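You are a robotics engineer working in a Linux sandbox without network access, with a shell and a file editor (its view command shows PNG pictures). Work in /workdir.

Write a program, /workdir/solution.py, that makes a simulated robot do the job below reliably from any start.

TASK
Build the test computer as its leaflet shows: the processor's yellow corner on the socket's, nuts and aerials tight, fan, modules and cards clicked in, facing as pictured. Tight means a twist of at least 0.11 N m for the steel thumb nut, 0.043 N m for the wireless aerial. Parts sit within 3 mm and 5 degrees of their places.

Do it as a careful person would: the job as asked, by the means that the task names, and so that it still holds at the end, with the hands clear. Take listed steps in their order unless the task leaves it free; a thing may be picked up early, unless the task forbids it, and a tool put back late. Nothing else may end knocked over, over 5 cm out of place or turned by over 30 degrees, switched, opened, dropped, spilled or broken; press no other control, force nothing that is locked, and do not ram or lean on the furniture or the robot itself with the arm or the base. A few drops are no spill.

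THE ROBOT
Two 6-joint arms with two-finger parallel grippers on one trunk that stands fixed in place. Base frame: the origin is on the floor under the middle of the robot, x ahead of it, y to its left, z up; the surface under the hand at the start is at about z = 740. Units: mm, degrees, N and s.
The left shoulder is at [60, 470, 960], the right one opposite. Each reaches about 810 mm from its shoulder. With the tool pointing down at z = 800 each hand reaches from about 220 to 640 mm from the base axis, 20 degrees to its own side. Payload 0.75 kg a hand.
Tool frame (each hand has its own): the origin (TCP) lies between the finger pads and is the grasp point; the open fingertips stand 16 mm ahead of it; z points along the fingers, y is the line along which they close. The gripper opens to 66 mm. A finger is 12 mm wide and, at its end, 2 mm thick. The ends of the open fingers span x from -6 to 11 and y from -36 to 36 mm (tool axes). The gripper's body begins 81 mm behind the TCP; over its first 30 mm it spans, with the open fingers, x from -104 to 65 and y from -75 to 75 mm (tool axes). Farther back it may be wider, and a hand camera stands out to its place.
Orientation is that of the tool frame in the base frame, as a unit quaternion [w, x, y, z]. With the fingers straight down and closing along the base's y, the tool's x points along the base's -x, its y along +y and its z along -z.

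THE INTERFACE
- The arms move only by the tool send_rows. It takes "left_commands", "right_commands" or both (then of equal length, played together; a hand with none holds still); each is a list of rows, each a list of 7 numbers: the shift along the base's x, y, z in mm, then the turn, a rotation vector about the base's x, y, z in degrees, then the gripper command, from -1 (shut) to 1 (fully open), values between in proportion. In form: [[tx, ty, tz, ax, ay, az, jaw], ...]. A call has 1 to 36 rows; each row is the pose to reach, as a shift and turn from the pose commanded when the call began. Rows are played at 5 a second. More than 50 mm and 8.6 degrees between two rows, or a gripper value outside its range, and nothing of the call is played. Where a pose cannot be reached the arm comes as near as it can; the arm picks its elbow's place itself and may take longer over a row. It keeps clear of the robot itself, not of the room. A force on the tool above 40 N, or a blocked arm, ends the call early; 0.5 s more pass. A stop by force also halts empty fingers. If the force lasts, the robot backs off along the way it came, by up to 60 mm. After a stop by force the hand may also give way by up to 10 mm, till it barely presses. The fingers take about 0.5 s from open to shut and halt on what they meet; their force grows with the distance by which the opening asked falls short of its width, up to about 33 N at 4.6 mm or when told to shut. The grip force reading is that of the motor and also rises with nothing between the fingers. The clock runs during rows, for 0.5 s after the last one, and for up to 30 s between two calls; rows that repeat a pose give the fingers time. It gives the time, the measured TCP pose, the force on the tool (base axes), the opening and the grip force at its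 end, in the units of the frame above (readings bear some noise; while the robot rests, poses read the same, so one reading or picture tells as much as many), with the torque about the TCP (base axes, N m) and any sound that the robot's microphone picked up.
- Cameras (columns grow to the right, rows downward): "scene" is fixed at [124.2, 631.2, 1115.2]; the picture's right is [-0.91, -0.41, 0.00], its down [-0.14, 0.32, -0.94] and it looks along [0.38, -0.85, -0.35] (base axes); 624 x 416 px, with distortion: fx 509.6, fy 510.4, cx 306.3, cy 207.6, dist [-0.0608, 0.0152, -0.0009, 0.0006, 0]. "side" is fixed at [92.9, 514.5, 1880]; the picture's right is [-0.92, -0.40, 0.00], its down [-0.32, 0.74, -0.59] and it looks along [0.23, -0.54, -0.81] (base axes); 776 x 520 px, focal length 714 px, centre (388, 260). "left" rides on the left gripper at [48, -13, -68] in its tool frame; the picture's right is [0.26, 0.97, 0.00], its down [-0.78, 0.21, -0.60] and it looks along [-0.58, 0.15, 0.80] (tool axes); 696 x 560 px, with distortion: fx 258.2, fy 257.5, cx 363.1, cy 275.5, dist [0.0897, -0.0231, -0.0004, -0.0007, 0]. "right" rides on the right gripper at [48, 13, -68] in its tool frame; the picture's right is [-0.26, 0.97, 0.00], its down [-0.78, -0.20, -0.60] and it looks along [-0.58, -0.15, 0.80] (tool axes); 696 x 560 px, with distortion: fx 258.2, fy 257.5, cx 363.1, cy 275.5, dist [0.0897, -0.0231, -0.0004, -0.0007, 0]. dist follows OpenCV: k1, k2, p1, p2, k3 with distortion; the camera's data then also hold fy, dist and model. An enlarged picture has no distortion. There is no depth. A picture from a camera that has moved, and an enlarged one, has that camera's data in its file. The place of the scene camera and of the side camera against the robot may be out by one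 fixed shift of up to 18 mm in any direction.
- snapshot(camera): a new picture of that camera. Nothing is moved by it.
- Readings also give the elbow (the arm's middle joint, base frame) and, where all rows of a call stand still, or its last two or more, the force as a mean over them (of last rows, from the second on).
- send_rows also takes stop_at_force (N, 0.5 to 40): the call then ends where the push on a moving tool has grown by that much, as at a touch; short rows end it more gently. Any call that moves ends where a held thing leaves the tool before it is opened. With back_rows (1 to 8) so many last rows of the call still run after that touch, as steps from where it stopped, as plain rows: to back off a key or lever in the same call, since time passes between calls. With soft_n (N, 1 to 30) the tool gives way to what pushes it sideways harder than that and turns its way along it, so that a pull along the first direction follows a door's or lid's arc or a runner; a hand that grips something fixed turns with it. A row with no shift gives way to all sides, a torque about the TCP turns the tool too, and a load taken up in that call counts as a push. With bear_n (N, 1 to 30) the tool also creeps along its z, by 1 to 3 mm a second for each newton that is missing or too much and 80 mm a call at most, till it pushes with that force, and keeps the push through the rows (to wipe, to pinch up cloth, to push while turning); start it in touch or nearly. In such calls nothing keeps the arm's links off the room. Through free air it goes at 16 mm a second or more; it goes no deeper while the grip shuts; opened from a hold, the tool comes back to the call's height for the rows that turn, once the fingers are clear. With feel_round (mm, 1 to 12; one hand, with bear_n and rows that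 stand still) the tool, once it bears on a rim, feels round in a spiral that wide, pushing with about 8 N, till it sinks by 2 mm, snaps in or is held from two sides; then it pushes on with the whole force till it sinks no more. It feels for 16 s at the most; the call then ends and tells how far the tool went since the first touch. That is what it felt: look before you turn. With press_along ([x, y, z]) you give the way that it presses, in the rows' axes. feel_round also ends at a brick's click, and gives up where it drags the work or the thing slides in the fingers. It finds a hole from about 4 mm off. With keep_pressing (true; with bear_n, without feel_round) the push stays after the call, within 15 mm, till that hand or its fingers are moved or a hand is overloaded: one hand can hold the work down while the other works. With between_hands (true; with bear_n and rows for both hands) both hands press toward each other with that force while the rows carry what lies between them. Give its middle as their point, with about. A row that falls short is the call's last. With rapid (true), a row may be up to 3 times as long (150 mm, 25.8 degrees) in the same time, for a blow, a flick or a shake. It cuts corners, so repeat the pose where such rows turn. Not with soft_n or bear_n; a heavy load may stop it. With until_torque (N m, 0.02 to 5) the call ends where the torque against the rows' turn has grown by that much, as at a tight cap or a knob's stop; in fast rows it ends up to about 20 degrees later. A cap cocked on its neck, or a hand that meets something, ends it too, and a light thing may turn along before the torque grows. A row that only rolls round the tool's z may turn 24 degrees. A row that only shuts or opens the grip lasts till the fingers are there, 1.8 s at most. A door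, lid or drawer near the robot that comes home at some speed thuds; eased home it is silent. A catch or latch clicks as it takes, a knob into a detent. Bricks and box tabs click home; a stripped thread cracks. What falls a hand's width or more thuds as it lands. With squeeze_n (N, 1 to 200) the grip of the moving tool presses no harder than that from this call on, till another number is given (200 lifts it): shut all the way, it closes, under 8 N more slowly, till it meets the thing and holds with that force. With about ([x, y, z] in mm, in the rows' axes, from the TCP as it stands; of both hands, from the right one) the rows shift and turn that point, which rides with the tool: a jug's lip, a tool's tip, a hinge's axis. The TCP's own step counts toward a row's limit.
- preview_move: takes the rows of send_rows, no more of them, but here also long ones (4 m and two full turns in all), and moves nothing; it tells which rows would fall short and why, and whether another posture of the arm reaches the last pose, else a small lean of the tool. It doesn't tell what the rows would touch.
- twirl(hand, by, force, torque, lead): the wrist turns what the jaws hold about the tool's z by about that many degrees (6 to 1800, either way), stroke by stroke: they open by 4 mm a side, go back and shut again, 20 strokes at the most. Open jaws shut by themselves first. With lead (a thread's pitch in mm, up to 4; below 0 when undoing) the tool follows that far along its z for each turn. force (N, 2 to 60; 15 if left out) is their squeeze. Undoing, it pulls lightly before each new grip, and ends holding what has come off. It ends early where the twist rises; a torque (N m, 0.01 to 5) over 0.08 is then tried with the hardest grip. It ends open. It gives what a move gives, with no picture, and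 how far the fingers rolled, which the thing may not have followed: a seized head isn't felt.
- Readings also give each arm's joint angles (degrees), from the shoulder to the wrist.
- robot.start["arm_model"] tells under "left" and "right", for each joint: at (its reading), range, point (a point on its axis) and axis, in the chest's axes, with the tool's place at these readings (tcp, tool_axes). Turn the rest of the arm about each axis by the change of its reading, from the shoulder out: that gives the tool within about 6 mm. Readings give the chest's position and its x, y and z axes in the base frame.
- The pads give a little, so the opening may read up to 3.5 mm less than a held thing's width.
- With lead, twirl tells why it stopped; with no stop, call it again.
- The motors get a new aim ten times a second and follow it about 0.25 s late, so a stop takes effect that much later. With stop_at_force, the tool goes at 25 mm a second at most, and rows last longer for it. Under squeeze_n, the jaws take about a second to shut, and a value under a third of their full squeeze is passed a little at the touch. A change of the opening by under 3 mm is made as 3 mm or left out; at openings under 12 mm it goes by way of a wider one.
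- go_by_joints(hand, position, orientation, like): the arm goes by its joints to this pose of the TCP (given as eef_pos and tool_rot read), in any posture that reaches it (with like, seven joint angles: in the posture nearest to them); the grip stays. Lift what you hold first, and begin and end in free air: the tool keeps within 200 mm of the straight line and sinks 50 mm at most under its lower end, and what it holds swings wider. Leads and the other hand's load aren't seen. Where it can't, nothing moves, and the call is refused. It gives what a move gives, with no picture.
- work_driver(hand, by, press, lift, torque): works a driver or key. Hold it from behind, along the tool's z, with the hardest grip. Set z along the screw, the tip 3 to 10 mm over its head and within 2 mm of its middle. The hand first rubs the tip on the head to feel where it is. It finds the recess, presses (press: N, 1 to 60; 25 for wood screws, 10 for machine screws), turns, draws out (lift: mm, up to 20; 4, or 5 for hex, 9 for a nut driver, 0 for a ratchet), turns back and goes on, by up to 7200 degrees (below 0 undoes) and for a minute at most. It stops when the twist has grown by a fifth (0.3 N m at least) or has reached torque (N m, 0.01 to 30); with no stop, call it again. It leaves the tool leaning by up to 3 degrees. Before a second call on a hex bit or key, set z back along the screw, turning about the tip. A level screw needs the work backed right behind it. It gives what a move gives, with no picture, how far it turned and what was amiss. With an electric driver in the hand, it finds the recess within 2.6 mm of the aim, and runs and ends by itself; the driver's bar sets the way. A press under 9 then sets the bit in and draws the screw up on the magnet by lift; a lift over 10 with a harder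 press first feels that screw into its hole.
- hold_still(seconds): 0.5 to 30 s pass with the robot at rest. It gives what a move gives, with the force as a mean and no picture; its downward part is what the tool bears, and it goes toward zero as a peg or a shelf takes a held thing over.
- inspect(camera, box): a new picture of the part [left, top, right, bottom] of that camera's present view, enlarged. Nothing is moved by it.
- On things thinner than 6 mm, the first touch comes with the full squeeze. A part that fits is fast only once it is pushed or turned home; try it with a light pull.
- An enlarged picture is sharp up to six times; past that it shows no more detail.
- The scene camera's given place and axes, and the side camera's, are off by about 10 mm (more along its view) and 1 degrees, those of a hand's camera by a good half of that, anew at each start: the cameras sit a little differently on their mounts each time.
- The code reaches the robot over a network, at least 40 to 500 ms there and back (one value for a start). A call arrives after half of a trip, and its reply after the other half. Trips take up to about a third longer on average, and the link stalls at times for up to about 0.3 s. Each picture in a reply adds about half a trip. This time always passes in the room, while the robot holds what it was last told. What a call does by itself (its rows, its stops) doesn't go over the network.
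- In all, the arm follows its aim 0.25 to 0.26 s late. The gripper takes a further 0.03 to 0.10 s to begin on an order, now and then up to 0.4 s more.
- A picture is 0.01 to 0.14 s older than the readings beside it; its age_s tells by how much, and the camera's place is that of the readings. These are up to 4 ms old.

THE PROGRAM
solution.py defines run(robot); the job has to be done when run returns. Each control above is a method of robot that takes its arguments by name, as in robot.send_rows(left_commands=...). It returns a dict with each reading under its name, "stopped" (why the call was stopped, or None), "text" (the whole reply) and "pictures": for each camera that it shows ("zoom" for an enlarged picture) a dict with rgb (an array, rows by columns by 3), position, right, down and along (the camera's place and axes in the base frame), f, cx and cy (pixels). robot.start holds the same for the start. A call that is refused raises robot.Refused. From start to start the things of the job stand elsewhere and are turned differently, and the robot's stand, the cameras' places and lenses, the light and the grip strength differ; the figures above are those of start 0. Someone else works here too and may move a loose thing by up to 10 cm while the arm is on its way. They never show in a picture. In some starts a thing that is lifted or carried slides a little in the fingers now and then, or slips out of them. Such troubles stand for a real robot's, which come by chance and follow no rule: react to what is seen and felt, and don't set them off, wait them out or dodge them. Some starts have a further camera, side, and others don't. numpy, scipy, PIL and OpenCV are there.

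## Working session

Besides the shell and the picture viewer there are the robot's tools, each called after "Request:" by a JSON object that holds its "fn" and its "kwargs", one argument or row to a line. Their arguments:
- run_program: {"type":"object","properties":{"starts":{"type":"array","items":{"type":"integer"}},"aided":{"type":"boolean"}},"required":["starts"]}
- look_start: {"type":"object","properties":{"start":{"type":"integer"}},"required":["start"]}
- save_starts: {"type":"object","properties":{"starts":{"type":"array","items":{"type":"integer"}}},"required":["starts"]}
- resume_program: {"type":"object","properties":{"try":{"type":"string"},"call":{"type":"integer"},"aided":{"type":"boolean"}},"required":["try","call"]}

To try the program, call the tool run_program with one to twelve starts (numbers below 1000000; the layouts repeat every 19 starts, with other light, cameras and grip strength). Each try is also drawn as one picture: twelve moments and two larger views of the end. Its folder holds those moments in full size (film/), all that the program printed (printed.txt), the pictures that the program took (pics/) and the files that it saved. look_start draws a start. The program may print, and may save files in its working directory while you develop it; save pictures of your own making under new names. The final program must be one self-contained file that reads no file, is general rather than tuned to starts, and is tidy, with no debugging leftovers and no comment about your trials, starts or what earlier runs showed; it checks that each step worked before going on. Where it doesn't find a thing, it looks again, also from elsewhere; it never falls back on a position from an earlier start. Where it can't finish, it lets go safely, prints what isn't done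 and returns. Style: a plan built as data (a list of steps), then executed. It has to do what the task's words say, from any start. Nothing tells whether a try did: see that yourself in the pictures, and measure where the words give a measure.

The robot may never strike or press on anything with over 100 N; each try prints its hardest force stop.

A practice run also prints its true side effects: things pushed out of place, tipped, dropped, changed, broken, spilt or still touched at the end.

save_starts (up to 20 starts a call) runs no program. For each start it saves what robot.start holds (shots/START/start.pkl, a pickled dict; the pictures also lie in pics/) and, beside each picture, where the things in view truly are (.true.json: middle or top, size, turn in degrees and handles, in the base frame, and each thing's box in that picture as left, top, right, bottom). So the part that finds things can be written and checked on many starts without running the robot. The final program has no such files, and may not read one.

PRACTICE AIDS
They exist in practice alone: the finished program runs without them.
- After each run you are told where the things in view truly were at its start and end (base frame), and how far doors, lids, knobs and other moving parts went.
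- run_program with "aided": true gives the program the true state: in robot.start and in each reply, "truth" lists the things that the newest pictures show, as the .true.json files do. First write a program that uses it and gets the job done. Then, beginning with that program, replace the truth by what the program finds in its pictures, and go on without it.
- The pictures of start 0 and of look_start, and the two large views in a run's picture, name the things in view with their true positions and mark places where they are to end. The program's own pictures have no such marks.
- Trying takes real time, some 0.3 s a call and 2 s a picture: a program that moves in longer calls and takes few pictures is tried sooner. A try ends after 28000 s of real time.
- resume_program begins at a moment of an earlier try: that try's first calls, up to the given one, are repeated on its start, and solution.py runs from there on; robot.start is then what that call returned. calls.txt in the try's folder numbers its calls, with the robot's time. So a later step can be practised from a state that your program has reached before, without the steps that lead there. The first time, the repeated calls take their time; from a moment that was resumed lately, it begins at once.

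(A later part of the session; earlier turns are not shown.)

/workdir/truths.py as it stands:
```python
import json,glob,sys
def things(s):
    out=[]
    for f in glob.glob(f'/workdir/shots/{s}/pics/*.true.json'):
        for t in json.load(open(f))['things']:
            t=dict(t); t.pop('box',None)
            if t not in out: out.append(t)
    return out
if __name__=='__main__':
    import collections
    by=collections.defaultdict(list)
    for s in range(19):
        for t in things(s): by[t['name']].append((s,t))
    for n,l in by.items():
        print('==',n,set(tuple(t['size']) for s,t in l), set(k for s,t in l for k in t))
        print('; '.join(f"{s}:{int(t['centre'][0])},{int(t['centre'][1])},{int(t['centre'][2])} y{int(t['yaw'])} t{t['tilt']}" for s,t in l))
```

```bash
cd /workdir && cat exp.py hooks.py build.py sh.py edit.py; sed -n 1,40p offline.py
```

```text
def slot(k): x,y,a,b=SLOTS[k];return pose((x,y,SLOT_TOP-TAB),rz(0 if a>b else -90))
def hover(cell,part,goal,entry):
    arm=part.holder;place,gap=carry_over(cell,part,goal,(entry+12,entry+18,entry+8))
    low=part.shape.points[part.shape.points[:,2]<8];pts=carry(part.frame,low[pick_some(8,len(low))])
    obs=vantage(cell,[cell.other(arm)],part,pts,[(arm.tool@arm.eye)[:3,3]],-0.5)
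    v=close_view(cell,arm,around(part));measure(cell,part,[v]);own=part.frame
    if obs: measure(cell,part,[v,close_view(cell,obs,around(part))]);say('  own vs both',offset(own,part.frame))
    return place,gap,obs
def peek(cell,obs,part,X,label):
    v=close_view(cell,obs,around(part,X));Y,s=fit(part.shape,X,[v.close or v],(1.5,1,.5,.3),(X,trust(1,2)),hiders(cell,part));shot(label,[v.close or v],[(part.shape,Y)]);say('  peek',label,f'{s:.2f}',offset(X,Y))
def insert(cell,kind,goal,entry,forces):
    part=part_of(cell,kind);bring(cell,part,goal,True);arm=part.holder;checkpoint(cell,'held '+part.name)
    place,gap,obs=hover(cell,part,goal,entry);tool=place@inverse(arm.in_hand)
    cell.close_in(arm,above(tool,entry+1),DOWN,(7,3.5));say('  at entry',offset(above(place,entry+1),part.frame),state(cell,arm));checkpoint(cell,'entry '+part.name)
    cell.line(arm,tool,4);say('  lowered',offset(place,part.frame),state(cell,arm))
    for F in forces:
        cell.heard='';cell.press(arm,tool,place[:3,3],[F*DOWN]*4);say('  push',F,offset(place,part.frame),state(cell,arm),'gap',arm.gap)
        if 'click' in cell.heard: break
    cell.press(arm,tool,place[:3,3],[0*DOWN]*3);let_go(cell,arm,gap);part.frame=place;part.fitted=True
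    if obs: peek(cell,obs,part,place,'after')
    checkpoint(cell,'done '+part.name)
def run(robot):
    cell=begin(robot)
    if cell.arms[0].base[1,3]<0:
        insert(cell,PROCESSOR,pose((*SOCKET,33.6)),3,(2,5));insert(cell,SINK,pose((*SOCKET,39.6)),15,(2,5));insert(cell,FAN,pose((*SOCKET,62.8)),7,(3,6,10,15,20,25))
    else:
        insert(cell,MEMORY,slot('right memory'),6,(3,6,10,15,20,25));insert(cell,ORANGE,slot('orange'),6,(3,6,10,15,20,25));insert(cell,SOUND,slot('sound'),6,(3,6,10,15,20,25))
import pickle,time,os,io,traceback,glob
from PIL import Image
np.set_printoptions(precision=2,suppress=True,linewidth=200)
G=globals()
class Rec:
    def __init__(s,robot,n=0): s.r=robot;s.n=n;s.start=robot.start;s.Refused=robot.Refused;s.last=None;s.log=open('log.txt','a');s.t=0
    def __getattr__(s,name):
        def f(**k):
            s.n+=1;r=getattr(s.r,name)(**k)
            if 'left_eef_pos' in r: s.last=r;s.t=r.get('time_s',0)
            extra=[l for l in r['text'].split('\n') if not l.startswith(('left_','right_','time_s','chest')) and 'joints allow' not in l and name not in('snapshot','inspect')]
            if extra: say('   >>',name,' / '.join(extra)[:300])
            return r
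        return f
REC=[None]
def say(*a):
    t=f'[{REC[0].n}] '+' '.join(str(x) for x in a);print(t);REC[0].log.write(t+'\n');REC[0].log.flush()
NAMED={k:v for k,v in G.items() if isinstance(v,(Kind,Shape,Thing))}
NAMED.update({k+'.shape':v.shape for k,v in list(NAMED.items()) if isinstance(v,Kind)})
IDS={id(v):k for k,v in NAMED.items()}
class Pk(pickle.Pickler):
    def persistent_id(s,o):
        if id(o) in IDS: return IDS[id(o)]
        if isinstance(o,Rec): return '@robot'
        if isinstance(o,type) and G.get(o.__name__) is o and o.__module__==Cell.__module__: return '#'+o.__name__
class Un(pickle.Unpickler):
    def persistent_load(s,k): return REC[0] if k=='@robot' else G[k[1:]] if k[0]=='#' else NAMED[k]
def checkpoint(cell,label):
    g=cell.__dict__.pop('grips',None)
    with open(f'ck_{REC[0].n:04d}_{label.replace(" ","_")}.pkl','wb') as f: Pk(f).dump((REC[0].n,cell))
    cell.grips=g
def begin(robot):
    REC[0]=Rec(robot)
    if RESUME:
        n,cell=Un(open(glob.glob('/workdir/runs/'+RESUME+'*')[0],'rb')).load();REC[0].n=n
        say('resumed; joint mismatch',[np.abs(a.read-Arm(a.side,robot.start).read).max().round(2) for a in cell.arms])
    else:
        cell=Cell(REC[0]);take_stock(cell);checkpoint(cell,'stock')
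    cell.grips=all_grips();return cell
def overlay(v,items,size=(330,264)):
    k=2;im=np.ascontiguousarray(cv2.resize((255*(v.rgb/255.)**(1/1.3)).astype(np.uint8),None,fx=k,fy=k,interpolation=cv2.INTER_CUBIC));U=[]
    for sh,X in items:
        u=(v.project(carry(X,sh.outline(carry(inverse(X),v.camera[:3,3]))[0]))+.5)*k-.5;U.append(u)
    u=np.clip(U[0],0,im.shape[1::-1]) if len(U[0]) else np.array([[0,0],im.shape[1::-1]]);c=(u.min(0)+u.max(0))/2;h=float(np.clip(max((u.max(0)-u.min(0))*[.5,.625])*1.35,60,im.shape[1]/2))
    im=cv2.resize(cv2.getRectSubPix(im,(int(2*h),int(1.6*h)),(float(c[0]),float(c[1]))),size,interpolation=cv2.INTER_AREA)
    for j,u in enumerate(U):
        for p in (u-c)*size[0]/int(2*h)+np.array(size)/2-.5:
            if np.abs(p).max()<2000: cv2.circle(im,(int(p[0]*16),int(p[1]*16)),12,((255,0,255),(0,255,0))[j>0],-1,cv2.LINE_AA,4)
    return im
def shot(label,views,items):
    os.makedirs('dbg',exist_ok=True);im=np.hstack([overlay(v,items) for v in views]);cv2.putText(im,f'{REC[0].n} {label}',(3,14),0,.45,(255,255,0),1)
    Image.fromarray(im).save(f'dbg/{REC[0].n:04d}_{label.replace(" ","_")}.jpg',quality=88)
def pack(v): return None if v is None else dict(picture=v.picture,camera=v.camera,free=np.packbits(v.free>.5),doubt=v.doubt,mat=v.mat,close=pack(v.close),side=v.arm.side)
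def keep(label,views,**k):
    if KEEP[0]: os.makedirs('dbg',exist_ok=True);pickle.dump(dict(views=[pack(v) for v in views],**k),open(f'dbg/{REC[0].n:04d}_{label.replace(" ","_")}.pkl','wb'))
KEEP=[True]
def wrap(name,owner=None):
    def deco(h):
        f=getattr(owner,name) if owner else G[name]
        def g(*a,**k): return h(f,*a,**k)
        setattr(owner,name,g) if owner else G.__setitem__(name,g)
    return deco
def tilt(X): return round(float(np.degrees(np.arccos(np.clip(X[2,2],-1,1)))),1)
@wrap('measure')
def _(f,cell,part,views,*a,**k):
    arm=part.holder;before=arm.in_hand;keep('hand',views,kind=part.name,tool=arm.tool,in_hand=before,grip=arm.grip,others=hiders(cell,part));r=f(cell,part,views,*a,**k)
    say('  measure',part.name,f'sup {r:.2f} gap {arm.gap:.1f}','change',offset(np.eye(4),inverse(PINCH)@arm.in_hand@inverse(before)@PINCH),'doubt',[v.doubt for v in views])
    shot('hand',[v.close or v for v in views],[(part.shape,part.frame)]);return r
@wrap('find',Search)
def _(f,s,kind,*a,**k):
    q,X=f(s,kind,*a,**k)
    if X is not None and a:
        c=carry(X,kind.shape.middle);say('  find',kind.name,f'{q:.2f}',c,'tilt',tilt(X),'moved %.1f %.0f'%apart(X@pose(kind.shape.middle),a[0][0]@pose(kind.shape.middle)))
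        shot('find',[v.sharpest(c) for v in s.views],[(kind.shape,X)]);keep('find',s.views,kind=kind.name,hint=a[0][0],found=X,known=[(IDS.get(id(a)),b) for a,b in s.known])
    elif q<.33: say('  coarse',kind.name,f'{q:.2f}')
    return q,X
@wrap('solve',Transfer)
def _(f,T):
    T.links=None;t0=time.process_time();r=f(T);a,g,act,tg=r
    say('  plan',T.part.name,a.side,act,f'{time.process_time()-t0:.1f}s',f'{(T.start+T.end).min():.1f}' if not T.links else f'{T.links[0]:.1f} '+' '.join('LR'[l[0]]+':'+l[2] for l in T.links[1]));return r
FITS=[None]
@wrap('fit')
def _(f,*a,**k):
    r=f(*a,**k);FITS[0]=(a,r);return r
@wrap('take')
def _(f,cell,arm,part,grip,width,gap):
    X=part.frame;FITS[0]=None
    try: return f(cell,arm,part,grip,width,gap)
    finally:
        if FITS[0]:
            a,(Y,sup)=FITS[0];say('  take',part.name,arm.side,f'tilt {180-tilt(Y@grip):.0f} open {gap:.0f} sup {sup:.2f} refit',offset(X,Y),f'gap {arm.gap:.1f}/{width}','miss',offset(Y@grip,arm.tool));shot('take',a[2],[(part.shape,Y)])
def part_of(cell,kind): return [t for t in cell.things if t.kind is kind and not t.fitted][0]
def state(cell,arm): 
    r=REC[0].last;return f"F {np.array(r.get(arm.side+'_mean force',r[arm.side+'_force']))} T {np.array(r[arm.side+'_torque'])}"
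import glob,re,sys
out=[]
for f in sorted(glob.glob('/workdir/src/[a-z]_*.py')):
    s=re.sub(r'^from [a-z]_\w+ import \*\n+','',open(f).read(),flags=re.M);out.append(s.strip('\n'))
code='\n\n\n'.join(out)+'\n'
if len(sys.argv)>1:
    code+='\n\nimport sys;sys.path[:0]=["/workdir"]\nexec(compile(%r,"hooks","exec"))\n'%open('/workdir/hooks.py').read()
    if sys.argv[1]!='-': code+=open(sys.argv[1]).read()
    code+='\nRESUME=%r\n'%(sys.argv[2] if len(sys.argv)>2 else None)
open('/workdir/solution.py','w').write(code);compile(code,'solution.py','exec')
"contact sheet of dbg pictures: sh.py rundir [first last] [width]"
import sys,glob,cv2,numpy as np
d=sorted(glob.glob('/workdir/runs/'+sys.argv[1]+'*'))[-1];a,b=(int(sys.argv[2]),int(sys.argv[3])) if len(sys.argv)>3 else (0,9999);pat=sys.argv[4] if len(sys.argv)>4 else ''
ims=[cv2.imread(f) for f in sorted(glob.glob(d+f'/dbg/*{pat}*.jpg')) if a<=int(f.split('/')[-1][:4])<=b]
tiles=[im[:,i:i+330] for im in ims for i in range(0,im.shape[1],330)];n=4 if len(tiles)<=16 else 6
tiles+=[np.zeros_like(tiles[0])]*(-len(tiles)%n);o=np.vstack([np.hstack(tiles[i:i+n]) for i in range(0,len(tiles),n)])
if n>4:o=cv2.resize(o,None,fx=.75,fy=.75,interpolation=cv2.INTER_AREA)
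cv2.imwrite('/tmp/a.png',o);print(d,len(tiles))
def sub(p,*pairs):
    p='/workdir/src/'+p;s=open(p).read()
    for a,b in pairs:
        assert s.count(a)==1,(p,s.count(a),a);s=s.replace(a,b)
    open(p,'w').write(s)
def between(p,a,b,new):
    "replace from the start of a up to (not including) b; b None = end"
    p='/workdir/src/'+p;s=open(p).read();assert s.count(a)==1,(s.count(a),a);i=s.index(a);j=s.index(b,i+1) if b else len(s)
    open(p,'w').write(s[:i]+new+s[j:])
from mparts import *
from m_grips import *
import time,types
def mb(s): return [t for t in truths.things(s%19) if 'mainboard' in t['name']][0]['centre'][:2]
def fake(s):
    st=pickle.load(open(f'/workdir/shots/{s%19}/start.pkl','rb'));c=Cell(types.SimpleNamespace(start=st))
    for a in c.arms: a.rough_base=pose((-mb(s)[0],-mb(s)[1],-740));a.read=a.aim=a.rest
    c.things=[Thing('mainboard',MAINBOARD,np.eye(4)),Thing('tray',TRAY,np.eye(4))];c.grips=GR
    return c
t0=time.time();GR=all_grips()
def slot(k): x,y,a,b=SLOTS[k];return pose((x,y,SLOT_TOP-TAB),rz(0 if a>b else -90))
GOALS=[(PROCESSOR,pose((*SOCKET,33.6))),(SINK,pose((*SOCKET,39.6))),(NUT,pose((*STUDS[0],54))),(NUT,pose((*STUDS[1],54))),(FAN,pose((*SOCKET,62.8))),(MEMORY,slot('right memory')),(MEMORY,slot('left memory')),(ORANGE,slot('orange')),(YELLOW,slot('yellow')),(GRAPHICS,slot('graphics')),(SOUND,slot('sound')),(AERIAL,pose((*POSTS[0],48))),(AERIAL,pose((*POSTS[1],48)))]
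if __name__=='__main__':
    print(time.time()-t0,{k.name:len(g.frames) for k,g in GR.items()})
    print(' '*14,*[f'{k.name[:7]:7s}' for k,_ in GOALS]);done=set()
    for s in range(19):
        if tuple(mb(s)) in done: continue
        done.add(tuple(mb(s)));c=fake(s);out=[]
        for k,X in GOALS:
            p=Thing(k.name,k.shape,None,k);o=[]
            for a in c.arms:
                co,T,g=hold_costs(c,a,p,X,20);ok=np.isfinite(co)&GR[k].pushes
                o.append(f'{np.degrees(np.arccos(-T[ok,2,2].min())):3.0f}' if ok.any() else '  -')
            out.append('/'.join(o));p.frame=X if k is not NUT else shifted(X,[0,0,-11]);c.things.append(p)
        print(f'{s:2d}',f'{str([int(v) for v in mb(s)]):11s}',*out)
```

```bash
cd /workdir && cat src/c_view.py src/d_fit.py src/h_sight.py; cat runs/020_start9/log.txt; ls runs/020_start9 runs/020_start9/*/ | head -80
```

```text
from b_shape import *


# ---------------------------------------------------------------- pictures and fitting

def sample(image, pixels):
    pixels = np.asarray(pixels, np.float32)
    flat = pixels.reshape(-1, 2)
    padded = np.resize(flat, (len(flat) // 256 + 1, 256, 2))
    values = cv2.remap(image, padded, None, cv2.INTER_LINEAR, borderMode=cv2.BORDER_REPLICATE)
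    return values.reshape(-1, *image.shape[2:])[:len(flat)].reshape(*pixels.shape[:-1], *image.shape[2:])


def stroke_scores(strokes, pixels, tangents):
    """What View.strokes holds at some pixels, for edges that run along the tangents."""
    way = np.round(np.arctan2(tangents[..., 1], tangents[..., 0]) * 8 / np.pi).astype(int) % 8
    columns, rows = np.moveaxis(np.clip(pixels + 0.5, 0, np.array(strokes.shape[:0:-1]) - 1).astype(int), -1, 0)
    return strokes[way, rows, columns]


class View:
    """A picture with its lens, the pose of its camera and the pixels that the fingers leave free."""

    def __init__(self, picture, camera):
        self.camera = camera
        self.rgb = picture["rgb"]
        self.focal = np.array([picture["f"], picture.get("fy", picture["f"])], float)
        self.centre = np.array([picture["cx"], picture["cy"]], float)
        self.lens = np.array(picture.get("dist", np.zeros(5)), float)
        self.size = np.array(self.rgb.shape[1::-1])
        self.free = np.ones(self.rgb.shape[:2], np.float32)
        self.smooth = cv2.GaussianBlur(self.rgb.astype(np.float32), (0, 0), 0.7)
        self.mat, self.materials, self.close, self.doubt = None, None, None, 0.05

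    def pixels(self, local):
        """Pixels of points that are given in the camera's frame."""
        depth = np.maximum(local[..., 2], 1e-3)
        x, y = local[..., 0] / depth, local[..., 1] / depth
        if self.lens.any():
            k1, k2, p1, p2, k3 = self.lens
            r = np.minimum(x * x + y * y, 3.2)
            grow = 1 + r * (k1 + r * (k2 + r * k3))
            x, y = (x * grow + 2 * p1 * x * y + p2 * (r + 2 * x * x), y * grow + p1 * (r + 2 * y * y) + 2 * p2 * x * y)
        return np.clip(np.stack([x, y], -1) * self.focal + self.centre, -1e4, 1e4)

    def project(self, points):
        return self.pixels(carry(inverse(self.camera), points))

    def rays(self, pixels):
        """Directions, in the world, in which pixels look."""
        flat = (np.asarray(pixels, float).reshape(-1, 2) - self.centre) / self.focal
        guess = flat.copy()
        for _ in range(12 if self.lens.any() else 0):
            guess += 0.9 * (flat - (self.pixels(np.c_[guess, np.ones(len(guess))]) - self.centre) / self.focal)
        return unit(np.c_[guess, np.ones(len(guess))]) @ self.camera[:3, :3].T

    def on_level(self, pixels, level):
        rays = self.rays(pixels)
        return self.camera[:3, 3] + rays * ((level - self.camera[2, 3]) / np.minimum(rays[:, 2], -1e-3))[:, None]

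    def shows(self, pixels, border=3):
        inside = ((pixels >= border) & (pixels < self.size - 1 - border)).all(-1)
        return inside & (sample(self.free, pixels) > 0.9) if inside.any() else inside

    def sharpest(self, point):
        """The enlarged picture that goes with this one, if it shows a point; else this one."""
        if self.close is None:
            return self
        return self.close if (np.abs(self.close.project(point) / self.close.size - 0.5) < 0.4).all() else self

    def strokes(self, reach):
        """For each of eight directions, how much of an edge runs that way within reach of each pixel."""
        shade = np.log(self.smooth + 12)
        right, down = cv2.Sobel(shade, -1, 1, 0, scale=1 / 8), cv2.Sobel(shade, -1, 0, 1, scale=1 / 8)
        rr, rd, dd = (right * right).mean(2), (right * down).mean(2), (down * down).mean(2)
        maps = []
        for angle in np.arange(8) * np.pi / 8:
            along = np.abs(rr * np.cos(angle) ** 2 + rd * np.sin(2 * angle) + dd * np.sin(angle) ** 2)
            rise = np.maximum(np.sqrt(np.abs(rr + dd - along)) - 1.5 * np.sqrt(along) - 0.005, 0).astype(np.float32)
            wide = cv2.dilate(rise / (rise + 0.03) * self.free, np.ones((2 * reach + 1, 2 * reach + 1)))
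            maps.append(cv2.GaussianBlur(wide, (0, 0), 0.7 * reach))
        return np.stack(maps)

    def slopes(self, frame, points):
        """Pixels of a frame's points, and how they move as the frame is nudged."""
        to_camera = inverse(self.camera)
        lever = points @ frame[:3, :3].T
        local = carry(to_camera, lever + frame[:3, 3])
        pixels = self.pixels(local)
        by_shift = np.stack([self.pixels(local + 0.01 * axis) - pixels for axis in to_camera[:3, :3].T], -1) / 0.01
        return pixels, np.concatenate([by_shift, np.radians(np.cross(lever[:, None], by_shift))], -1)


class Edges:
    """The steps in brightness or colour that lie across a shape's edges in one view."""

    def __init__(self, view, shape, frame, reach, others=()):
        eye = view.camera[:3, 3]
        points, along, rim = shape.outline(carry(inverse(frame), eye))
        world = carry(frame, points)
        pixels = view.project(world)
        tangent = view.project(world + 0.1 * along @ frame[:3, :3].T) - pixels
        scale = view.focal[0] / norm(world - eye, axis=1)
        keep = view.shows(pixels) & (norm(tangent, axis=1) > 0.025 * scale)
        for solids, place in others:
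            if keep.any():
                back = inverse(place)
                keep[keep] = ~hides(solids, carry(back, eye), carry(back, world[keep]))
        self.view, self.points, self.rim, self.pixels = view, points[keep], rim[keep], pixels[keep]
        self.count = keep.sum()
        if not self.count:
            return
        self.scale = np.median(scale[keep])
        tangent = unit(tangent[keep])
        self.normals = tangent[:, ::-1] * [1, -1]
        self.weights = self._uncrowded(tangent)
        span = np.ceil(np.clip(reach * self.scale, 2, 60)) + 2
        steps = np.arange(-span, span + 0.1, 0.5)
        line = self.pixels[:, None] + steps[:, None] * self.normals[:, None]
        wide = np.clip(0.3 * shape.spacing * self.scale, 0.7, 2.5)
        profile = sum(sample(view.smooth, line + side * wide * tangent[:, None]) for side in (-1, 0, 1)) / 3
        rise = np.sqrt(((profile[:, 3:] - profile[:, :-3]) ** 2).mean(2))
        before, here, after = rise[:, :-2], rise[:, 1:-1], rise[:, 2:]
        peak = (here > before) & (here >= after) & view.shows(line[:, 2:-3], 1)
        self.places = steps[2:-3] + 0.25 + 0.25 * (before - after) / np.minimum(before + after - 2 * here, -1e-6)
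        contrast = np.maximum(here - 1.2, 0) / (2.5 + 0.03 * profile[:, 2:-3].mean(2))
        self.strength = peak * contrast / (1 + contrast)

    def _uncrowded(self, tangent):
        """Less weight for edges that run too close beside each other to be told apart."""
        weights = np.ones(self.count)
        one, other = cKDTree(self.pixels).query_pairs(6, output_type="ndarray").T
        across = np.abs(((self.pixels[one] - self.pixels[other]) * self.normals[one]).sum(1))
        close = (across > 0.6) & (across < 3) & (np.abs((tangent[one] * tangent[other]).sum(1)) > 0.97)
        weights[one[close]] = weights[other[close]] = 0.25
        return weights

    def match(self, frame, spread):
        """For each edge point: the way to its likeliest step, that step's worth, and the point's slopes."""
        pixels, slopes = self.view.slopes(frame, self.points)
        way = self.places - ((pixels - self.pixels) * self.normals).sum(1, keepdims=True)
        worth = self.strength * np.exp(-0.5 * (way / max(spread * self.scale, 0.9)) ** 2)
        best = np.arange(self.count), worth.argmax(1)
        return way[best], worth[best], (slopes * self.normals[..., None]).sum(1)
from c_view import *


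def trust(shift, angle):
    """Information matrix of a pose that is known to so many millimetres and degrees."""
    return np.diag(1 / np.r_[np.broadcast_to(shift, 3), np.broadcast_to(angle, 3)] ** 2.0)


def fit(shape, frame, views, spreads=(3, 2, 1.2, 0.7, 0.4), prior=None, others=()):
    """Moves a shape till its edges lie on those in the views; gives the pose and how well the edges support it.

    Each view may see the shape shifted by about its doubt, and by a hundredth of the distance along its line of sight.
    """
    aim, belief = prior or (frame, trust(30, 30))
    rays = [0.01 * (frame[:3, 3] - view.camera[:3, 3]) for view in views]
    belief = block_diag(belief, *[np.linalg.inv(view.doubt ** 2 * np.eye(3) + np.outer(ray, ray))
                                  for view, ray in zip(views, rays)])
    support, slips = 0.0, np.zeros((len(views), 3))
    for spread in spreads:
        found = [Edges(view, shape, shifted(frame, slip), 2.5 * spread, others) for view, slip in zip(views, slips)]
        for _ in range(3 if any(edges.count for edges in found) else 0):
            information, pull, worths = belief.copy(), belief @ np.r_[offset(frame, aim), -slips.ravel()], []
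            for index, edges in enumerate(found):
                if edges.count:
                    way, worth, slopes = edges.match(shifted(frame, slips[index]), spread)
                    noise = max(0.5, 0.35 * spread * edges.scale)
                    weight = edges.weights * worth / (noise ** 2 + way ** 2) * 0.3
                    slopes = np.c_[slopes, np.kron(np.eye(len(views))[index], slopes[:, :3])]
                    information += slopes.T @ (slopes * weight[:, None])
                    pull += slopes.T @ (weight * way)
                    worths.append(worth)
            step = np.linalg.solve(information, pull)
            frame, slips = nudged(frame, step[:6]), slips + step[6:].reshape(-1, 3)
            support = np.concatenate(worths).mean()
    return frame, support
from g_hand import *


# ---------------------------------------------------------------- finding the fingers and the mainboard

def eye_in_tool(pictures, nominal, gap):
    """The pose of a hand's camera in its tool frame, from where its pictures show the fingers."""
    views, fingers = [View(picture, nominal) for picture in pictures], Fingers(gap)
    steps = np.arange(-16.5, 17, 1.5)
    shifts = np.stack(np.meshgrid(steps, steps, steps), -1).reshape(-1, 3)
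    points, along = fingers.points[::2], fingers.along[::2]
    strokes = np.mean([view.strokes(4) for view in views], 0)
    pixels = views[0].project(points + shifts[:, None])
    scores = stroke_scores(strokes, pixels, views[0].project(points + along) - views[0].project(points))
    seen = ((pixels > 0) & (pixels < views[0].size)).all(-1)
    fits = [fit(fingers, pose(shifts[index]), views, (1.2, 0.7, 0.4, 0.2, 0.15), (np.eye(4), trust(7, 0.5)))
            for index in np.argsort(-(scores * seen).sum(1) / (seen.sum(1) + 10))[:3]]
    frame, support = max(fits, key=lambda found: found[1])
    return inverse(frame) @ nominal, support


def green_patch(view, level):
    """Middle and turn of the largest green patch at about a level, or None."""
    corner = view.camera[:2, 3] - 500
    x, y = np.meshgrid(corner[0] + np.arange(0, 1000, 4), corner[1] + np.arange(0, 1000, 4))
    pixels = view.project(np.stack([x, y, np.full_like(x, level)], -1))
    red, green, blue = sample(view.smooth, pixels).transpose(2, 0, 1)
    mask = (green > 1.08 * red + 3) & (green > 1.04 * blue + 2) & view.shows(pixels)
    mask = cv2.morphologyEx(mask.astype(np.uint8), cv2.MORPH_CLOSE, np.ones((7, 7)))
    outlines = cv2.findContours(cv2.morphologyEx(mask, cv2.MORPH_OPEN, np.ones((5, 5))), cv2.RETR_EXTERNAL,
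                                cv2.CHAIN_APPROX_SIMPLE)[0]
    largest = max(outlines, key=cv2.contourArea, default=None)
    if largest is None or cv2.contourArea(largest) < 500:
        return None
    (u, v), _, angle = cv2.minAreaRect(largest)
    return corner + [4 * u, 4 * v], (angle + 45) % 90 - 45


def specks_in(view, margin):
    """Pixels of the small bright marks on the level of the circuit board."""
    density = 2.5
    x, y = np.meshgrid(np.arange(-118 - margin, 118 + margin, 1 / density),
                       np.arange(-112 - margin, 142 + margin, 1 / density))
    plane = np.stack([x, y, np.full_like(x, PCB)], -1)
    pixels = view.project(plane).astype(np.float32)
    red = cv2.remap(view.smooth[..., 0], pixels, None, cv2.INTER_LINEAR)
    bump = cv2.GaussianBlur(red, (0, 0), 1.3) - cv2.GaussianBlur(red, (0, 0), 3.2)
    rows, columns = np.nonzero(((bump == cv2.dilate(bump, np.ones((9, 9)))) & (bump > 3.5))[8:-8, 8:-8])
    ray = plane[rows + 8, columns + 8] - view.camera[:3, 3]
    sharp = (ray ** 2).sum(1) < 2.2 * view.focal[0] * np.abs(ray[:, 2])
    sharp &= view.shows(pixels[rows + 8, columns + 8], 5)
    rows, columns = rows[sharp], columns[sharp]
    window = np.lib.stride_tricks.sliding_window_view(red, (17, 17))[rows, columns]
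    down, right = np.mgrid[-8:9, -8:9]
    radius = np.hypot(down, right)
    border = window[:, (radius > 6.5) & (radius < 8.3)]
    ground = np.median(border, 1)
    height = window[:, 8, 8] - ground
    alone = (np.percentile(np.abs(border - ground[:, None]), 88, axis=1) < 0.27 * height) & (height > 10)
    mass = np.maximum(window - (ground + 0.35 * height)[:, None, None], 0)[alone] * (radius < 6)
    shift = np.stack([(mass * right).sum((1, 2)), (mass * down).sum((1, 2)), np.zeros(len(mass))], 1)
    return view.project(plane[rows + 8, columns + 8][alone] + shift / mass.sum((1, 2))[:, None] / density)


def settle_on_specks(view, pixels, frame, belief, gates):
    """Fits the board's frame to the specks that lie within each gate in turn."""
    aim, pairs = frame, np.zeros(0, int)
    for gate in gates:
        expected, slopes = view.slopes(frame, SPECKS)
        scale = view.focal[0] / norm(carry(frame, SPECKS) - view.camera[:3, 3], axis=1)
        gap, nearest = cKDTree(pixels).query(expected)
        pairs = np.nonzero(gap < np.maximum(gate * scale, 0.9))[0]
        miss = pixels[nearest[pairs]] - expected[pairs]
        weight = np.repeat(1 / (np.maximum(0.2, 0.2 * gate * scale[pairs]) ** 2 + 0.5 * (miss ** 2).sum(1)), 2)
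        slopes = slopes[pairs].reshape(-1, 6)
        information = belief + slopes.T @ (slopes * weight[:, None])
        pull = belief @ offset(frame, aim) + slopes.T @ (weight * miss.ravel())
        frame = nudged(frame, np.linalg.solve(information, pull))
    return frame, len(pairs), information


def board_by_specks(view, shift, angle, tries=150):
    """Where the board seems to lie if the camera is out by about so much; None where too few specks agree."""
    pixels = specks_in(view, min(2.5 * shift, 120))
    if len(pixels) < 7:
        return None
    eye, random, best = view.camera[:3, 3], np.random.default_rng(0), (None, 0, None)
    rays = view.rays(pixels)
    for attempt in range(tries):
        wobble = random.normal(size=4) * min(1, attempt / 15)
        swing = turn(wobble[:3] * angle)
        tipped = rays @ swing.T
        lifted = eye + [0, 0, wobble[3] * min(shift, 12)]
        spots = (lifted + tipped * ((PCB - lifted[2]) / np.minimum(tipped[:, 2:], -0.05)))[:, :2]
        votes = (SPECKS[:, None, :2] - spots).reshape(-1, 2)
        votes = votes[norm(votes, axis=1) < 3 * shift + 4 * angle]
        if len(votes) < 7:
            continue
        slide = votes[cKDTree(votes).query_ball_point(votes, 1.8, return_length=True).argmax()]
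        camera = pose(lifted + np.r_[slide, 0], swing @ view.camera[:3, :3])
        result = settle_on_specks(view, pixels, view.camera @ inverse(camera), trust(20, 5),
                                  (2.5, 2.5, 2, 1.5, 1, 0.6, 0.4))
        best = max(best, result, key=lambda found: found[1])
        if best[1] >= max(9, min(0.5 * len(pixels), 22)):
            break
    return best if best[1] >= 9 else None
[1]    >> send_rows left joints allow a turn about the tool's z of: [180.0, -170.0]
[2]    >> send_rows right joints allow a turn about the tool's z of: [170.0, -180.0]
[3]    >> send_rows left joints allow a turn about the tool's z of: [240.0, -100.0]
[5]    >> send_rows left joints allow a turn about the tool's z of: [170.0, -180.0]
[7]    >> send_rows left joints allow a turn about the tool's z of: [230.0, -110.0]
[9]    >> send_rows left joints allow a turn about the tool's z of: [250.0, -90.0]
[11]    >> send_rows left joints allow a turn about the tool's z of: [200.0, -140.0]
[13]    >> send_rows left joints allow a turn about the tool's z of: [140.0, -200.0]
[15]    >> send_rows left joints allow a turn about the tool's z of: [80.0, -270.0]
[17]    >> send_rows left joints allow a turn about the tool's z of: [80.0, -260.0]
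[19]    >> send_rows left joints allow a turn about the tool's z of: [100.0, -240.0]
[21]    >> send_rows left joints allow a turn about the tool's z of: [100.0, -240.0]
[23]    >> send_rows left joints allow a turn about the tool's z of: [100.0, -240.0]
[25]    >> send_rows left joints allow a turn about the tool's z of: [100.0, -240.0]
[27]    >> send_rows left joints allow a turn about the tool's z of: [110.0, -240.0]
[29]    >> send_rows left joints allow a turn about the tool's z of: [110.0, -230.0]
[31]    >> send_rows left joints allow a turn about the tool's z of: [180.0, -170.0]
[32]    >> send_rows right joints allow a turn about the tool's z of: [100.0, -240.0]
[34]    >> send_rows right joints allow a turn about the tool's z of: [100.0, -240.0]
[36]    >> send_rows right joints allow a turn about the tool's z of: [130.0, -220.0]
[38]    >> send_rows right joints allow a turn about the tool's z of: [230.0, -120.0]
[40]    >> send_rows right joints allow a turn about the tool's z of: [190.0, -150.0]
[42]    >> send_rows right joints allow a turn about the tool's z of: [80.0, -260.0]
[44]    >> send_rows right joints allow a turn about the tool's z of: [100.0, -250.0]
[46]    >> send_rows right joints allow a turn about the tool's z of: [100.0, -240.0]
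[48]    >> send_rows right joints allow a turn about the tool's z of: [100.0, -240.0]
[50]    >> send_rows right joints allow a turn about the tool's z of: [110.0, -230.0]
[52]    >> send_rows right joints allow a turn about the tool's z of: [110.0, -230.0]
[54]    >> send_rows right joints allow a turn about the tool's z of: [100.0, -240.0]
[56]    >> send_rows right joints allow a turn about the tool's z of: [90.0, -250.0]
[58]    >> send_rows right joints allow a turn about the tool's z of: [80.0, -260.0]
[60]    >> send_rows right joints allow a turn about the tool's z of: [170.0, -180.0]
[60]   coarse processor 0.32
[61]    >> send_rows left joints allow a turn about the tool's z of: [230.0, -110.0]
[64]    >> send_rows left joints allow a turn about the tool's z of: [90.0, -250.0]
[66]   find processor 0.43 [-120.19  198.61   23.4 ] tilt 0.5 moved 1.7 1
[66]   plan processor left set in 0.0s 1.3
[67]    >> send_rows left joints allow a turn about the tool's z of: [90.0, -250.0]
[68]    >> send_rows left joints allow a turn about the tool's z of: [300.0, -50.0]
[69]    >> send_rows left joints allow a turn about the tool's z of: [300.0, -50.0]
[72]    >> send_rows left joints allow a turn about the tool's z of: [300.0, -50.0]
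[73]    >> send_rows left joints allow a turn about the tool's z of: [300.0, -50.0]
[74]    >> send_rows left joints allow a turn about the tool's z of: [300.0, -50.0]
[75]    >> send_rows left joints allow a turn about the tool's z of: [300.0, -50.0]
[76]    >> send_rows left joints allow a turn about the tool's z of: [300.0, -50.0]
[77]    >> send_rows left joints allow a turn about the tool's z of: [300.0, -50.0]
[78]    >> send_rows left joints allow a turn about the tool's z of: [300.0, -50.0]
[79]    >> send_rows left joints allow a turn about the tool's z of: [300.0, -50.0]
[79]   take processor left tilt 0 open 60 sup 0.78 refit [-0.42  1.27  0.56  0.05 -0.02 -0.01] gap 59.8/40.0 miss [-0.94  1.02 27.24  0.14  0.65 -0.06]
runs/020_start9:
calls.txt
ck_0060_stock.pkl
dbg
film
film.png
log.txt
pics
printed.txt
solution.py

runs/020_start9/dbg/:
0066_find.jpg
0066_find.pkl
0079_take.jpg

runs/020_start9/film/:
00_0s.png
01_17s.png
02_34s.png
03_41s.png
04_53s.png
05_69s.png
06_86s.png
07_99s.png
08_112s.png
09_145s.png
10_165s.png
11_177s.png

runs/020_start9/pics/:
000_left.json
000_left.png
000_right.json
000_right.png
000_scene.json
000_scene.png
000_side.json
000_side.png
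005_left.json
005_left.png
008_left.json
008_left.png
010_left.json
010_left.png
013_left.json
013_left.png
015_left.json
015_left.png
018_left.json
018_left.png
020_left.json
020_left.png
023_left.json
023_left.png
025_left.json
025_left.png
028_left.json
028_left.png
030_left.json
030_left.png
032_left.json
032_left.png
035_left.json
035_left.png
037_left.json
037_left.png
041_right.json
041_right.png
044_right.json
044_right.png
046_right.json
046_right.png
049_right.json
049_right.png
051_right.json
051_right.png
054_right.json
054_right.png
056_right.json
```

```bash
cd /workdir && tail -12 runs/020_start9/calls.txt | cut -c1-260; ./py sh.py 020_start9; ./py -c "
import truths
for t in truths.things(9):
    if 'proc' in t['name'] or 'pedestal' in t['name']: print(t)
"
```

```text
68 163.1 s send_rows
69 164.7 s send_rows
70 164.8 s snapshot
71 165.1 s inspect
72 167.2 s send_rows
73 168.4 s send_rows
74 169.7 s send_rows
75 170.9 s send_rows
76 172.2 s send_rows
77 173.4 s send_rows
78 175.5 s send_rows
79 177.1 s send_rows
/workdir/runs/020_start9 4
{'name': 'processor', 'centre': [320.0, 280.0, 765.0], 'size': [40.0, 40.0, 6.0], 'yaw': -90.0, 'tilt': 0, 'foot_top_z': [762.0, 767.0]}
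```

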